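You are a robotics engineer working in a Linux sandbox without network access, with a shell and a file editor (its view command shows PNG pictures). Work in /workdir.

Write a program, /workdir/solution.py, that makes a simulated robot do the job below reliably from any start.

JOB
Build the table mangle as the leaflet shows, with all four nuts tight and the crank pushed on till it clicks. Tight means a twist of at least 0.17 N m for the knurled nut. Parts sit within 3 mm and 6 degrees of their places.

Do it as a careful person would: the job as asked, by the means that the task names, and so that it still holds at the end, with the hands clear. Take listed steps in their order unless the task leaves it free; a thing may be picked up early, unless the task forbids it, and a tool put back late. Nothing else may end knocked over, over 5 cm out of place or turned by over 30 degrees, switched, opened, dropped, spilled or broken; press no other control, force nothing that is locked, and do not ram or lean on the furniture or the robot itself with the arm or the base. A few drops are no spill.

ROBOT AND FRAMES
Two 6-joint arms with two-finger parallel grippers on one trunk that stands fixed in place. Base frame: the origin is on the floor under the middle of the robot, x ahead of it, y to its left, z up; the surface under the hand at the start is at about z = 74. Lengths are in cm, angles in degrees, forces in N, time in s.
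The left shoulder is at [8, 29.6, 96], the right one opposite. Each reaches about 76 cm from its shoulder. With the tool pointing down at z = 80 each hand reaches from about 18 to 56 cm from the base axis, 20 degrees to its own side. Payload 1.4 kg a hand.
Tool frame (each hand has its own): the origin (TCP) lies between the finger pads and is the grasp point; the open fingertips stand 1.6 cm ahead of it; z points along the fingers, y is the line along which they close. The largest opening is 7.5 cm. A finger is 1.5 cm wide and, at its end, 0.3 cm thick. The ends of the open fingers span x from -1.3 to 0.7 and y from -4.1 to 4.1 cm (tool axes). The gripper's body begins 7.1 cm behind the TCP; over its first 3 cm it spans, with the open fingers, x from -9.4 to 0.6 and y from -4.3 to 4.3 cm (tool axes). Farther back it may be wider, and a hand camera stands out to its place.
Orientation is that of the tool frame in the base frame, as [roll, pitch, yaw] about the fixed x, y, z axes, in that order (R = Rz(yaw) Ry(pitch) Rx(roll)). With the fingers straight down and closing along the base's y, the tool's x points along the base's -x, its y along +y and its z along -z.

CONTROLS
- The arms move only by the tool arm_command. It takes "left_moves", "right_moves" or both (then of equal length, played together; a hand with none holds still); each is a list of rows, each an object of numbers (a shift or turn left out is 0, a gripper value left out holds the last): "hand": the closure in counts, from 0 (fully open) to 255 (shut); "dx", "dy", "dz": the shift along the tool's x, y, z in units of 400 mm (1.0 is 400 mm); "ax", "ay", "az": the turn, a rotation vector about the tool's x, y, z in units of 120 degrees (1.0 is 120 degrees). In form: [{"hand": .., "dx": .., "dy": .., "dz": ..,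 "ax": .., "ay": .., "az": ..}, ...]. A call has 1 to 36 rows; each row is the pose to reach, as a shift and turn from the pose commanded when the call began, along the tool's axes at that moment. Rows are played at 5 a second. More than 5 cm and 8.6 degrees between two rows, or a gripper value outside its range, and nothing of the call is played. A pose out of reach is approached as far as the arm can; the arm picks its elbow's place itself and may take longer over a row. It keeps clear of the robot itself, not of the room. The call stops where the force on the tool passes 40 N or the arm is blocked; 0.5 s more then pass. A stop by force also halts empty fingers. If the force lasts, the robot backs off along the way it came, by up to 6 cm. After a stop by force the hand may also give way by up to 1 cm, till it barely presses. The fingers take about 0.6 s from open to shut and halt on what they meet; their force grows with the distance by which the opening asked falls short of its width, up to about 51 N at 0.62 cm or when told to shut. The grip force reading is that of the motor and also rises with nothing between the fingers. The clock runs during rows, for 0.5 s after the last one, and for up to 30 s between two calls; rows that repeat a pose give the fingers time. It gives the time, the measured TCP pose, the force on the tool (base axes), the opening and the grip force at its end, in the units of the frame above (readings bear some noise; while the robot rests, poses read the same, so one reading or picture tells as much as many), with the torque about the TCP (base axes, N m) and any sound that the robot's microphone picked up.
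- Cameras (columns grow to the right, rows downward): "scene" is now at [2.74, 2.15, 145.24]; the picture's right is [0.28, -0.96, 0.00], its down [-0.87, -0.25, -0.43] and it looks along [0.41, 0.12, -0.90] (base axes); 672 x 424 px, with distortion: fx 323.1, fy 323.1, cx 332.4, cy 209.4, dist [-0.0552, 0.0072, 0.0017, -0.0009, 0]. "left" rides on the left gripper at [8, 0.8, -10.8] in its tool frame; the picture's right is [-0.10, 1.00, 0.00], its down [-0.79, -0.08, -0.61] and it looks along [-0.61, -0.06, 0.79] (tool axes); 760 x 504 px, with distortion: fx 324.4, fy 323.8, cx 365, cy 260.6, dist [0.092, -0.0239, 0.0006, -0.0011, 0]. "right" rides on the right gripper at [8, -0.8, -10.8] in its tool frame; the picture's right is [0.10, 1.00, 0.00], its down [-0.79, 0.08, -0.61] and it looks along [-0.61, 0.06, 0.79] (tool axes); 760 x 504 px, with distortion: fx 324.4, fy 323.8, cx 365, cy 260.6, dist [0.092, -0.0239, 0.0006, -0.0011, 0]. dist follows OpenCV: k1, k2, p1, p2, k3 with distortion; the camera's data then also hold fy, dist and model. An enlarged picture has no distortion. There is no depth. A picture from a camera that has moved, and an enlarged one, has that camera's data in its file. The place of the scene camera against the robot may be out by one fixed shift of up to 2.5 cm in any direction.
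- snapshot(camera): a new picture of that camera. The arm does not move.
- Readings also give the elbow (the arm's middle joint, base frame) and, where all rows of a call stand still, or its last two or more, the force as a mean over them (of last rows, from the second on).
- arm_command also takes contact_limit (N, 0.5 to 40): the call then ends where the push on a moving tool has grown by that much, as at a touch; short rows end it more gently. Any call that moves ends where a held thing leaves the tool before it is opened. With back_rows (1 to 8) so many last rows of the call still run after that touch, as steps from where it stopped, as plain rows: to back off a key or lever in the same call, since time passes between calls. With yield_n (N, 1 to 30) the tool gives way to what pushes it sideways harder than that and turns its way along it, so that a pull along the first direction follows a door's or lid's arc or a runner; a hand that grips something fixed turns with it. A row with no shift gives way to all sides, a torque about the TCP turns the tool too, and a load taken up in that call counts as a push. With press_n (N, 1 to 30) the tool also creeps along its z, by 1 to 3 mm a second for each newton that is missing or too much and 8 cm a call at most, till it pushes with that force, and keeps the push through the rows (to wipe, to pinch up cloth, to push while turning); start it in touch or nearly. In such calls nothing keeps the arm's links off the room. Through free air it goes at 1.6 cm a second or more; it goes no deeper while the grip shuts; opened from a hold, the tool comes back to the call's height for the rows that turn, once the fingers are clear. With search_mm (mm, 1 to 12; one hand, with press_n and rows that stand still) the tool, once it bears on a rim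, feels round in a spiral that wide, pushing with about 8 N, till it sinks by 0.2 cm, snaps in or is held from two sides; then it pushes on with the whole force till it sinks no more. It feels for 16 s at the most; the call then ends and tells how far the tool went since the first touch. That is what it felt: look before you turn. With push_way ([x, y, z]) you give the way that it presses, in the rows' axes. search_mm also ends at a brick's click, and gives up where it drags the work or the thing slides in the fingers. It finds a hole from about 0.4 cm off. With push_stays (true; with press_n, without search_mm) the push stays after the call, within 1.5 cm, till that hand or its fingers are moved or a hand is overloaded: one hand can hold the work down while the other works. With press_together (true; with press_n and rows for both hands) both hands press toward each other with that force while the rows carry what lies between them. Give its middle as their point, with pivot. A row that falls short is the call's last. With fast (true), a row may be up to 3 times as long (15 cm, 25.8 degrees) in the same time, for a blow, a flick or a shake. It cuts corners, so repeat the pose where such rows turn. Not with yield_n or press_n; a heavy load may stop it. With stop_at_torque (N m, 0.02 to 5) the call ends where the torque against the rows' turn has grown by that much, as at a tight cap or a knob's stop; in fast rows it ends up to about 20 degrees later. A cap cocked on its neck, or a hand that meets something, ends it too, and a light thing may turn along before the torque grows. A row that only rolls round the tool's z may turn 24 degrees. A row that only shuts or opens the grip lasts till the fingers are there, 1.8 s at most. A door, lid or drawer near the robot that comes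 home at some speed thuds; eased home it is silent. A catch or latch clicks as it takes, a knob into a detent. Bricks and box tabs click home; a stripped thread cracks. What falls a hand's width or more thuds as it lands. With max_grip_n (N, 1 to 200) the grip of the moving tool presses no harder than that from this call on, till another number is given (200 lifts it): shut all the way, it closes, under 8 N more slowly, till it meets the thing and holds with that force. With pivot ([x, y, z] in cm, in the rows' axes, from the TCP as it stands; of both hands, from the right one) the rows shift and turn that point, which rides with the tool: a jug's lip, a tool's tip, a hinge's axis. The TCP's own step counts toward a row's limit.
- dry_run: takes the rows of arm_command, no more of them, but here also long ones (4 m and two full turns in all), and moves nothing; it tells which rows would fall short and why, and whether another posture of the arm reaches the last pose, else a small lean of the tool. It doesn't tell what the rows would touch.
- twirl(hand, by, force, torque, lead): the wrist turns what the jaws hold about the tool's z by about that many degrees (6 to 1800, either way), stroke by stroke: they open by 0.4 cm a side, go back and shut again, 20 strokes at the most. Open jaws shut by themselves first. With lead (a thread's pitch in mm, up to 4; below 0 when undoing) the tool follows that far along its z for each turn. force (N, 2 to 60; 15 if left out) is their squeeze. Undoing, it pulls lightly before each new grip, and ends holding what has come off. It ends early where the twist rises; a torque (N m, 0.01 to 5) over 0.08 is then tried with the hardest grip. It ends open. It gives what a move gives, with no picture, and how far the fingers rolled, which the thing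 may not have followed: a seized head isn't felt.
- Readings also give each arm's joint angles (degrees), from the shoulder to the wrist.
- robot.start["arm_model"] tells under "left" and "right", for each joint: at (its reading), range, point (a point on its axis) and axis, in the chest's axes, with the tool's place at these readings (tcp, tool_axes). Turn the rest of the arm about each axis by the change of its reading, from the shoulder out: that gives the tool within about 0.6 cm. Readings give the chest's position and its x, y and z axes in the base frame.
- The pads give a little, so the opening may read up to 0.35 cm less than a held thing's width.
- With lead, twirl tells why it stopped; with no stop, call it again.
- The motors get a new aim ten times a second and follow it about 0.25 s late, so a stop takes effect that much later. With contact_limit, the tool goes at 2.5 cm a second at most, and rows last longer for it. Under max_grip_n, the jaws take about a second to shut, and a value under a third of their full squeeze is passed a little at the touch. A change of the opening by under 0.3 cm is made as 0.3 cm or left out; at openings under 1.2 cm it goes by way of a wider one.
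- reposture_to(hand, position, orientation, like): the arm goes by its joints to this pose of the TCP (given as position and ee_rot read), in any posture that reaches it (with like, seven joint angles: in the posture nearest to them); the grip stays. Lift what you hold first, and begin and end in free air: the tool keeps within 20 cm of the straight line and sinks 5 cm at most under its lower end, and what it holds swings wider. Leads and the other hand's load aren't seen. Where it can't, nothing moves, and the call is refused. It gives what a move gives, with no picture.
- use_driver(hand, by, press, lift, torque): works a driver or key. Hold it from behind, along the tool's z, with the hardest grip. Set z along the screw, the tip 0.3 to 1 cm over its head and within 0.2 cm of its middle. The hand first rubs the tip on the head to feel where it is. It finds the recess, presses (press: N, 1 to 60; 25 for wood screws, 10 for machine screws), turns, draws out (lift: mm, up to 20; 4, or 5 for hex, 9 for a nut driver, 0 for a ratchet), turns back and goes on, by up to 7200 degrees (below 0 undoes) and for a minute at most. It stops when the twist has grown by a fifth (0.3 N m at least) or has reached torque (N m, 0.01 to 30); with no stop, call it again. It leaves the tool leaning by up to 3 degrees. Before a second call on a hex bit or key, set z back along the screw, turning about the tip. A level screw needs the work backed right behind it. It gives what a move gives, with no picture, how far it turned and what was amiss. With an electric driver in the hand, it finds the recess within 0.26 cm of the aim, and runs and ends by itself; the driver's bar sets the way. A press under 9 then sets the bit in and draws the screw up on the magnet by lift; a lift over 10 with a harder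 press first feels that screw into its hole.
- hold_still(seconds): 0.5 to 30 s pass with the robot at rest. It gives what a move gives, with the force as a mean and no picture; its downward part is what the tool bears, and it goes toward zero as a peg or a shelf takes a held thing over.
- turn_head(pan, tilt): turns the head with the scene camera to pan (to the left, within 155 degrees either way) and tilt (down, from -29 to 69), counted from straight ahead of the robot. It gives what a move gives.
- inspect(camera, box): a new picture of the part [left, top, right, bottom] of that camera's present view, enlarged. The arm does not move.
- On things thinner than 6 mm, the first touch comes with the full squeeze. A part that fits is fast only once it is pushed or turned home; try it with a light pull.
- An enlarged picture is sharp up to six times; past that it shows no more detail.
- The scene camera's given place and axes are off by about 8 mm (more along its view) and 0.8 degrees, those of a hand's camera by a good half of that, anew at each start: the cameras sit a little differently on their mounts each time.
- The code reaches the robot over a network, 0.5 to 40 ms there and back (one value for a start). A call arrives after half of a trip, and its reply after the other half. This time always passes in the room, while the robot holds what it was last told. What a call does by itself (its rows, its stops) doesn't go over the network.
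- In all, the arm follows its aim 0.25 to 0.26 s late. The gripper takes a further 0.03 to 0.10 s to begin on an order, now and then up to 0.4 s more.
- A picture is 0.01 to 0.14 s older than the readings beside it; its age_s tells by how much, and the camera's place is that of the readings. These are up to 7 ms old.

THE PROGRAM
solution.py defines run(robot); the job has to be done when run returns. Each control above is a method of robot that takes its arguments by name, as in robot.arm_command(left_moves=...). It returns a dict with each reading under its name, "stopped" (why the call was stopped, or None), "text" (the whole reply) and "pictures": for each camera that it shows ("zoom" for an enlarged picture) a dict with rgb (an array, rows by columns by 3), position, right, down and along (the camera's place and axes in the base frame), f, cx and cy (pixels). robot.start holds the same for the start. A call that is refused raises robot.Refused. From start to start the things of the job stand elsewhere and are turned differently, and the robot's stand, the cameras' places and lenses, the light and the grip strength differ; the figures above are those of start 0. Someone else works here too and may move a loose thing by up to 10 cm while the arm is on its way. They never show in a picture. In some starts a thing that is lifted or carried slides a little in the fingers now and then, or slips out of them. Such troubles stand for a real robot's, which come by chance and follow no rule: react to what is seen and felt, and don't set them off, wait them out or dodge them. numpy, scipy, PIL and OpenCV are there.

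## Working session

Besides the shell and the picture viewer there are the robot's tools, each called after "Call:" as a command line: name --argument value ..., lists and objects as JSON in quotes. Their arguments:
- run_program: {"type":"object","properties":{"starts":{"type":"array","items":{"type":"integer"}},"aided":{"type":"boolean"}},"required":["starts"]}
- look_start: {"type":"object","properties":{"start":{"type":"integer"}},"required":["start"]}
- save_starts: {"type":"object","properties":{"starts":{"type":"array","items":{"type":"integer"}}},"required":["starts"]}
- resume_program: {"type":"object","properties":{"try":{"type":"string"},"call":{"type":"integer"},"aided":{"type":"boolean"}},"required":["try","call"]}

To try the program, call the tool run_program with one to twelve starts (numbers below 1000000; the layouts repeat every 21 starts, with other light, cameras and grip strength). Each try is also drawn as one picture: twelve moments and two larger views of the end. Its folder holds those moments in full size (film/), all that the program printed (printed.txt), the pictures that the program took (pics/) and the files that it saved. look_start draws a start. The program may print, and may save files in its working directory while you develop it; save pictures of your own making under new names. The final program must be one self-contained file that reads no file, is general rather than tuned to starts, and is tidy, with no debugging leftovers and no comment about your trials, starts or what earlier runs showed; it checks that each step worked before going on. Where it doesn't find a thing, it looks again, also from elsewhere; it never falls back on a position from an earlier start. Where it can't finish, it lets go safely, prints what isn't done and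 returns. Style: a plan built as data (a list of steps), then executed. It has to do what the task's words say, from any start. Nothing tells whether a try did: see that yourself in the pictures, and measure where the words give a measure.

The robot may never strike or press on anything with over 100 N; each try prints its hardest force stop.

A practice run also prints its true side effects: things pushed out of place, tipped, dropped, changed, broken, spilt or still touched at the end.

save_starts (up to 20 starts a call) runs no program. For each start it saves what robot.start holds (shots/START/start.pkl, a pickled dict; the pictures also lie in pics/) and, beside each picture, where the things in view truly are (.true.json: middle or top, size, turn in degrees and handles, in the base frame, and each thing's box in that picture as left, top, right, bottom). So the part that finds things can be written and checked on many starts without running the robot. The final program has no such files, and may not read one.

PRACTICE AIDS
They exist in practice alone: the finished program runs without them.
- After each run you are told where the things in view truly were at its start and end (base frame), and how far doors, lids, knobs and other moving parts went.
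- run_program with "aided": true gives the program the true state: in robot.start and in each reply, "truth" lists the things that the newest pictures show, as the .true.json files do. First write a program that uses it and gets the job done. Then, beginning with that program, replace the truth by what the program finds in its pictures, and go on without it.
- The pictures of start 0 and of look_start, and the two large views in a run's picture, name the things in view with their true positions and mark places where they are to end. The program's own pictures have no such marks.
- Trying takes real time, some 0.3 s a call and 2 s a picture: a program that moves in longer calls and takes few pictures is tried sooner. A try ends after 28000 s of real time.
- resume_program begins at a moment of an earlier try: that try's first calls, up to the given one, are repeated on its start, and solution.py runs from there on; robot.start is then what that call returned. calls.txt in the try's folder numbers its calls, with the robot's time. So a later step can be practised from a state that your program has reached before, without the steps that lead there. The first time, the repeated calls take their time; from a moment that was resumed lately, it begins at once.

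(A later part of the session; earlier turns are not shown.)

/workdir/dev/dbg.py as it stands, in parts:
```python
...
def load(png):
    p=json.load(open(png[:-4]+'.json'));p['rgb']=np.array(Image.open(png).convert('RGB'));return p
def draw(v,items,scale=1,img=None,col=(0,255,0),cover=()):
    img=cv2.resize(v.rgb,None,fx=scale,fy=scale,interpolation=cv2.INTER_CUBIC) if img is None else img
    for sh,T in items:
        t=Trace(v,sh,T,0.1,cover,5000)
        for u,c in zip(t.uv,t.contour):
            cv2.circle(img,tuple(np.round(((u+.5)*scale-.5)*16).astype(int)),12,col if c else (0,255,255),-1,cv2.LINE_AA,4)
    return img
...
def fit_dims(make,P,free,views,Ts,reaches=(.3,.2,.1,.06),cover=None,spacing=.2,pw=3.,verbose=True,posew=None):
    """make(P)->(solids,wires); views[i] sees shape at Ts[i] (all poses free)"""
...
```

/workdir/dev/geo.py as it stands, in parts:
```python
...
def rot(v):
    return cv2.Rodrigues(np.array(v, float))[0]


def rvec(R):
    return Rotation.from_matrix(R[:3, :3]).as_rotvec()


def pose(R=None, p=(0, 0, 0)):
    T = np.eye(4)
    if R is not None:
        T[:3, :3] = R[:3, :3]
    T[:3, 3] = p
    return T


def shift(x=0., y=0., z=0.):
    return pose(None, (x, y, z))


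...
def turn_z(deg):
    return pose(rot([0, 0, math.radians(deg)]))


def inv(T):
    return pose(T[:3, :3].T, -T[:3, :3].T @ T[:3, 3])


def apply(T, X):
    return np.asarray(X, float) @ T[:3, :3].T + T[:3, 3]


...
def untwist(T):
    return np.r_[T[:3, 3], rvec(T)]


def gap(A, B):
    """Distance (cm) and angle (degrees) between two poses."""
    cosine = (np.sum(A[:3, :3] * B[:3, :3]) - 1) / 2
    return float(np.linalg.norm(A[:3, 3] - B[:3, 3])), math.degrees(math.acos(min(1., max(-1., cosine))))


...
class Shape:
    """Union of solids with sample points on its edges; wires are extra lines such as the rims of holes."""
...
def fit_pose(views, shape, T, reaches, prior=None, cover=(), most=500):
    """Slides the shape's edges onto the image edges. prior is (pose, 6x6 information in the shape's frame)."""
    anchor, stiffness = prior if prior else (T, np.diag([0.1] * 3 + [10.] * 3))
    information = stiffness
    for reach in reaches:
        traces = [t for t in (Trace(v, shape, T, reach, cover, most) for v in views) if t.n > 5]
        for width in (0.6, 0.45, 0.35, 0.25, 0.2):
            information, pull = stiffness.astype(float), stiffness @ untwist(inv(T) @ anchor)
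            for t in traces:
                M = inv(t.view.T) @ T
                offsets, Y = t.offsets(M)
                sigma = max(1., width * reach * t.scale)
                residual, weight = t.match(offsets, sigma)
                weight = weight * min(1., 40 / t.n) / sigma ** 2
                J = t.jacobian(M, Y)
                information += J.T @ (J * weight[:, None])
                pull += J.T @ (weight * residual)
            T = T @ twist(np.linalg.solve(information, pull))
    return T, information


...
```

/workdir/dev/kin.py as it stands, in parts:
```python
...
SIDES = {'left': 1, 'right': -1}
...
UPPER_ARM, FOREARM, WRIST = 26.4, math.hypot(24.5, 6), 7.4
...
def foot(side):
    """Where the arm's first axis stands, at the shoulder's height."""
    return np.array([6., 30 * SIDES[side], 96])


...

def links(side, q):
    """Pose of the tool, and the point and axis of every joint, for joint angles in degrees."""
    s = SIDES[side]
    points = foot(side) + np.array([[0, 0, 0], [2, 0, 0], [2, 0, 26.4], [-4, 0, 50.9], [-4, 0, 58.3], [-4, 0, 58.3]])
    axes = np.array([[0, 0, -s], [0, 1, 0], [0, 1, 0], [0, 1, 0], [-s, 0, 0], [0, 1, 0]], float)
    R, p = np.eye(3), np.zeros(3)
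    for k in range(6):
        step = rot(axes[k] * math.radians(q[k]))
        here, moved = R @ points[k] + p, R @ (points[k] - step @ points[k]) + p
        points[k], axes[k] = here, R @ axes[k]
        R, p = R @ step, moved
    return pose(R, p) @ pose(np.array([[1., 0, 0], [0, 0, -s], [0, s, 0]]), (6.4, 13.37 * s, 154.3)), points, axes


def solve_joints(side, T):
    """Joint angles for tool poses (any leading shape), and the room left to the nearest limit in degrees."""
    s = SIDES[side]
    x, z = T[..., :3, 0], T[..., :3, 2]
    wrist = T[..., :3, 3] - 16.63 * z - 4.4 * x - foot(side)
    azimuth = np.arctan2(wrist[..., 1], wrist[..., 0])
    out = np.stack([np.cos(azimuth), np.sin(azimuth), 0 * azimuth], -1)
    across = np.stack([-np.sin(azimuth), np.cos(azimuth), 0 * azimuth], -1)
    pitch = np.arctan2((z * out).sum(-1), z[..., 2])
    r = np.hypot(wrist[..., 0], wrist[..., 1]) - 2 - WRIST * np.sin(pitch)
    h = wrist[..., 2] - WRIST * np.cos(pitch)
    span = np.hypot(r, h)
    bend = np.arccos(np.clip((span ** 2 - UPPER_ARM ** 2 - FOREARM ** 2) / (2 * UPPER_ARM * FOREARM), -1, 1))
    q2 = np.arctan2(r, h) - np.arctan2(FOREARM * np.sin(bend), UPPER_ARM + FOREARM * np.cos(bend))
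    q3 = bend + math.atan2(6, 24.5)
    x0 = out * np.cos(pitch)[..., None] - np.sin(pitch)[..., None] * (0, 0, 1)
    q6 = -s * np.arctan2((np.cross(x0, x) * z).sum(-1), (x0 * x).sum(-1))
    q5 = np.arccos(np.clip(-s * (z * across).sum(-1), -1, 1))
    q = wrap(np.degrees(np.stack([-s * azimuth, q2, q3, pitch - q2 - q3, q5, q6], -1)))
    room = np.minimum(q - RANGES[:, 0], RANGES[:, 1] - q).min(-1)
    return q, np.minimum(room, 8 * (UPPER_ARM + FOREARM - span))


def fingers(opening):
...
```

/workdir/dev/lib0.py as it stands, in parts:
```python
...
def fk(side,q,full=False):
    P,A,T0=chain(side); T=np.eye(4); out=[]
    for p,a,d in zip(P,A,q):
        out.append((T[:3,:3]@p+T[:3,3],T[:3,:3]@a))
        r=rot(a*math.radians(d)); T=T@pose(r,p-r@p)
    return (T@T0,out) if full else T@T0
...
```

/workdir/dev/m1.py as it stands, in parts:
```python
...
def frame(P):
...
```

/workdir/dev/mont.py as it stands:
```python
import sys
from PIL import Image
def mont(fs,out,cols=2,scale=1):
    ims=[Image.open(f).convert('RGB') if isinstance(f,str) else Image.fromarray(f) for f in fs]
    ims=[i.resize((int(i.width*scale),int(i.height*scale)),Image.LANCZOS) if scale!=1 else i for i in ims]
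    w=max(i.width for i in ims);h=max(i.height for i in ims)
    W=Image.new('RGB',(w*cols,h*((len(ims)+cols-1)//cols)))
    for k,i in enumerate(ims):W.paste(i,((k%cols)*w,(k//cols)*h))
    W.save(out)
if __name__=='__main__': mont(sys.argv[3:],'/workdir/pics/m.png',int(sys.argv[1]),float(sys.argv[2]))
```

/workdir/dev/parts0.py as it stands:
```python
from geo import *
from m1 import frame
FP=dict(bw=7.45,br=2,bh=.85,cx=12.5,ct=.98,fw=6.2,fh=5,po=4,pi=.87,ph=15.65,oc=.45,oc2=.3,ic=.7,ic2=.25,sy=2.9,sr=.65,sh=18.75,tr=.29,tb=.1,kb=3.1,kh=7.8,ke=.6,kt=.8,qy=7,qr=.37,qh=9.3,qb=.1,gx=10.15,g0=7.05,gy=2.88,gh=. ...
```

View /workdir/pics/m.png

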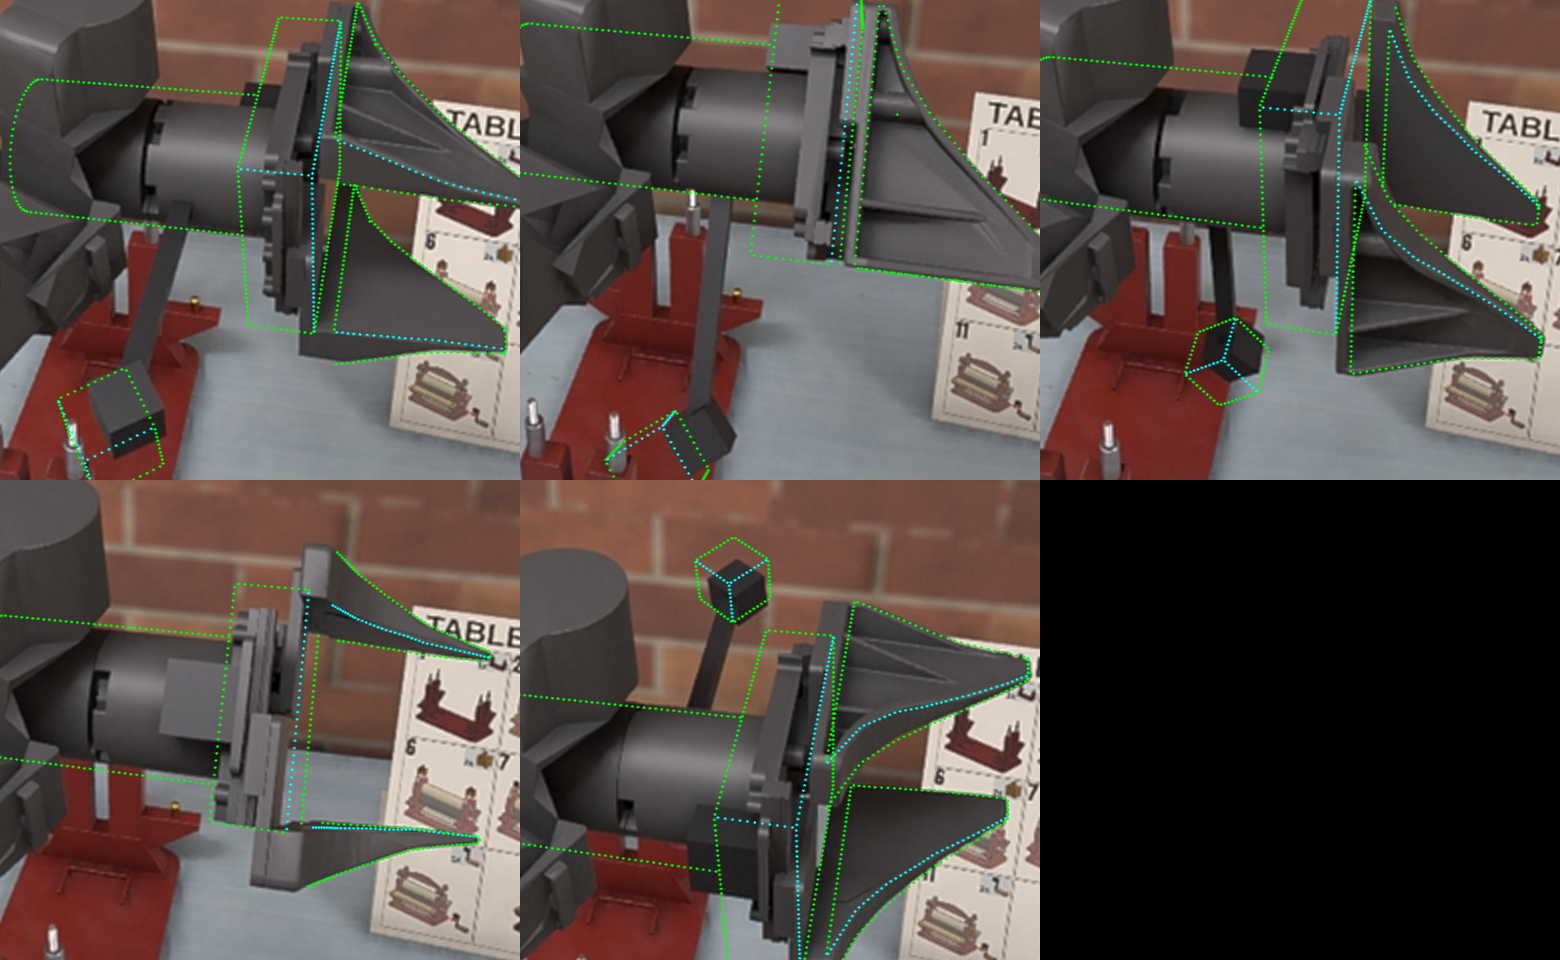

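```bash
cd /workdir/dev; cat a2.py; mkdir -p old; cp geo.py kin.py old/; python3 - <<'E'
import re
s=open('geo.py').read()
s=s.replace('''def inv(T):
    return pose(T[:3, :3].T, -T[:3, :3].T @ T[:3, 3])
''','''def inv(T):
    out = np.array(T, float)
    out[..., :3, :3] = np.swapaxes(T[..., :3, :3], -1, -2)
    out[..., :3, 3:] = -out[..., :3, :3] @ T[..., :3, 3:]
    return out
''')
s=s.replace('''    return np.asarray(X, float) @ T[:3, :3].T + T[:3, 3]
''','''    """Points carried by a pose, or by each of a stack of poses."""
    X = np.asarray(X, float)
    return X @ np.swapaxes(T[..., :3, :3], -1, -2) + (T[..., None, :3, 3] if X.ndim > 1 else T[..., :3, 3])
''')
s=s.replace('''    return np.r_[T[:3, 3], rvec(T)]
''','''    return np.concatenate([T[..., :3, 3], rvec(T)], -1)


def adjoint(T):
    """Carries a small twist from the frame T into the frame that T is given in."""
    R = T[:3, :3]
    return np.block([[R, np.cross(T[:3, 3], R.T).T], [np.zeros((3, 3)), R]])


def stiffness(shifts, turns, frame=None):
    """Information of a pose known to within these spreads (cm, degrees) along the axes of a frame set in it."""
    W = np.diag(np.r_[np.broadcast_to(shifts, 3), np.radians(np.broadcast_to(turns, 3))] ** -2.)
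    A = np.eye(6) if frame is None else adjoint(inv(frame))
    return A.T @ W @ A


def between(A, B, step, degrees=360.):
    """Evenly spaced poses from A (left out) to B."""
    distance, angle = gap(A, B)
    n = max(1, math.ceil(max(distance / step, angle / degrees)))
    turn, way = rvec(inv(A) @ B), B[:3, 3] - A[:3, 3]
    return np.array([pose(A[:3, :3] @ rot(turn * k / n), A[:3, 3] + way * k / n) for k in range(1, n + 1)])
''')
s=s.replace("Rotation.from_matrix(R[:3, :3]).as_rotvec()","Rotation.from_matrix(R[..., :3, :3]).as_rotvec()")
s=s.replace('''    anchor, stiffness = prior if prior else (T, np.diag([0.1] * 3 + [10.] * 3))
    information = stiffness
''','''    anchor, hold = prior if prior else (T, stiffness(3, 20))
    information = hold
''').replace("information, pull = stiffness.astype(float), stiffness @ untwist(inv(T) @ anchor)","information, pull = hold.copy(), hold @ untwist(inv(T) @ anchor)")
open('geo.py','w').write(s)
s=open('kin.py').read()
a=s.index('def links(');b=s.index('def solve_joints')
s=s[:a]+'''def spin(axis, angle):
    R = np.zeros(np.shape(angle) + (3, 3))
    i, j = (axis + 1) % 3, (axis + 2) % 3
    R[..., axis, axis] = 1
    R[..., i, i] = R[..., j, j] = np.cos(angle)
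    R[..., j, i] = np.sin(angle)
    R[..., i, j] = -R[..., j, i]
    return R


def chain(side, q):
    """Tool poses for joint angles in degrees (any leading shape), and centres of balls that wrap the arm."""
    s, a = SIDES[side], np.radians(q)
    base = spin(2, -s * a[..., 0])
    upper = base @ spin(1, a[..., 1])
    fore = upper @ spin(1, a[..., 2])
    wrist = fore @ spin(1, a[..., 3])
    R = wrist @ spin(0, -s * a[..., 4]) @ spin(1, a[..., 5]) @ np.array([[1., 0, 0], [0, 0, -s], [0, s, 0]])
    elbow = foot(side) + 2 * base[..., 0] + UPPER_ARM * upper[..., 2]
    fourth = elbow + fore @ np.array([-6, 0, 24.5])
    fifth = fourth + WRIST * wrist[..., 2]
    T = np.zeros(R.shape[:-2] + (4, 4))
    T[..., :3, :3], T[..., :3, 3], T[..., 3, 3] = R, fifth + R @ np.array([4.4, 0, 16.63]), 1
    balls = [elbow, fourth, fifth, fifth - 3.5 * wrist[..., 0], fifth - 7 * wrist[..., 0], fifth + 4.5 * R[..., 2]]
    balls += [elbow + fore @ np.array([-6, 0, k]) for k in (6., 12., 18.)] + [elbow - 9 * upper[..., 2]]
    return T, np.stack(balls, -2)


'''+s[b:]
s+='''

def skin(solids, spacing):
    """Points that cover the surfaces of some solids."""
    points = []
    for solid in solids:
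        a, b = np.split(solid.corners, 2)
        size = [np.linalg.norm(d, axis=-1).max() for d in (b - a, np.roll(solid.corners, 1, 0)[1:len(a)] - a[1:],
                                                           np.diff(b, axis=0))]
        for t in np.linspace(0, 1, math.ceil(size[0] / spacing) + 1):
            rim = a + t * (b - a)
            inward = np.linalg.norm(rim - rim.mean(0), axis=1).max()
            for k in np.linspace(1, 0, math.ceil(inward / spacing) + 1) if t in (0, 1) else [1]:
                loop = rim.mean(0) + k * (rim - rim.mean(0))
                u = np.linspace(0, 1, math.ceil(2 * k * max(size[1:]) / spacing) + 1)[:, None, None]
                points.append((loop + u * (np.roll(loop, 1, 0) - loop)).reshape(-1, 3))
    points = np.vstack(points)
    cells = np.round(points / spacing).astype(int)
    outermost = np.argsort(-np.linalg.norm(points - points.mean(0), axis=1))
    return points[outermost[np.unique(cells[outermost], axis=0, return_index=True)[1]]]
'''
open('kin.py','w').write(s)
E
python3 - <<'E'
import sys;sys.path.insert(0,'/workdir/dev')
from kin import *
import lib0,time
q=np.array([10,20,80,60,70,30.])
for s in SIDES: print(abs(chain(s,q)[0]-lib0.fk(s,q)).max(), solve_joints(s,chain(s,q)[0]))
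t=time.time();p=skin(fingers(4)[:9],.6);print(p.shape,time.time()-t,p.max(0),p.min(0))
print(adjoint(shift(1,2,3)@turn_z(30))@[0,0,0,0,0,1], untwist(shift(1,2,3)@turn_z(30)@turn_z(.573)@inv(shift(1,2,3)@turn_z(30)))*100)
E
```

```text
from dbg import *
from kin import *
from scipy.optimize import least_squares
res=pickle.load(open('a1.pkl','rb'))
def grav(side,q):
    T,P,A=links(side,q);g=np.array([0,0,-1.])
    ms=[((P[1]+P[2])/2,1.2,1),((P[2]+P[3])/2,1.,2),((P[3]+P[4])/2,.5,3),(P[4],.4,4),(apply(T,[-4.4,0,-9]),.7,5)]
    return np.array([sum(m*np.cross(c-P[j],g)@A[j] for c,m,l in ms if l>=j) for j in range(6)])*.0981
for (s,side),rows in res.items():
    rows=[r for r in rows if r[3]>.45]
    E=np.array([untwist(inv(r[1])@r[2]) for r in rows]);E[:,3:]*=57.3
    B=np.array([np.r_[r[2][:3,3]-r[1][:3,3],57.3*rvec(r[2][:3,:3]@r[1][:3,:3].T)] for r in rows])
    print(s,side,len(rows),'tool',E.mean(0),E.std(0),'\n      base',B.mean(0),B.std(0))
    Q=[solve_joints(side,r[1])[0] for r in rows];G=[grav(side,q) for q in Q]
    def model(x,i,use):
        q=Q[i]+x[:6]*use[0]+x[6:12]*G[i]*use[1]
        return shift(x[18],x[19],0)@shift(46,15,0)@turn_z(x[20])@shift(-46,-15,0)@links(side,q)[0]@twist(x[12:18]*[1,1,1,1/57.3,1/57.3,1/57.3]*use[2])
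    for use in((1,0,0),(1,1,0),(0,0,1),(1,0,1),(0,1,1),(1,1,1)):
        def f(x): return np.concatenate([untwist(inv(model(x,i,use))@r[2])*[10,10,10,286,286,286] for i,r in enumerate(rows)]+[x[:18]*.5,x[18:]*[20,20,3]])
        o=least_squares(f,np.zeros(21));e=o.fun[:6*len(rows)].reshape(-1,6)/[10,10,10,5,5,5]
        print('   ',use,'rms',np.sqrt((e**2).mean(0)),(np.round(o.x[:18],1).tolist() if use in((1,1,1),) else ''))
4.263256414560601e-14 (array([10., 20., 80., 60., 70., 30.]), np.float64(28.0))
4.263256414560601e-14 (array([10., 20., 80., 60., 70., 30.]), np.float64(28.0))
(462, 3) 0.01408076286315918 [0.64 4.5  1.47] [-9.4  2.  -6.6]
[ 2. -1.  0.  0.  0.  1.] [ 2.01 -0.99  0.    0.    0.    1.  ]
```

```bash
cd /workdir/dev; python3 - <<'E'
from dbg import *
from parts0 import *
res=pickle.load(open('a1.pkl','rb'))
rows=[r for k in res for r in res[k] if r[3]>.5]
rows.sort(key=lambda r:-r[4].f/np.linalg.norm(r[4].T[:3,3]-r[5][:3,3]))
rows=rows[:40];print(len(rows))
P,Ts=fit_dims(frame,FP,list(FP),[r[4] for r in rows],[r[5] for r in rows],(.15,.1,.07),cover=[r[6] for r in rows],pw=10)
sh=Shape(*frame(P))
mont([draw(r[4],[(sh,T)],1.0,cover=r[6]) for r,T in list(zip(rows,Ts))[:4]],'../pics/m.png',2,1)
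E
```

```text
40
bw=7.404(0.002) br=1.933(0.009) bh=0.977(0.003) cx=12.570(0.002) ct=0.969(0.001) fw=6.179(0.004) fh=5.234(0.005) po=3.981(0.001) pi=0.866(0.001) ph=15.872(0.004) oc=0.434(0.005) oc2=0.307(0.006) ic=0.494(0.010) ic2=0.226(0.005) sy=2.914(0.001) sr=0.641(0.001) sh=18.958(0.004) tr=0.272(0.001) tb=-0.129(0.006) kb=3.186(0.006) kh=7.977(0.003) ke=0.736(0.004) kt=0.773(0.001) qy=7.034(0.002) qr=0.357(0.001) qh=9.532(0.006) qb=0.142(0.005) gx=10.206(0.003) g0=7.090(0.004) gy=2.905(0.002) gh=0.407(0.002)
```

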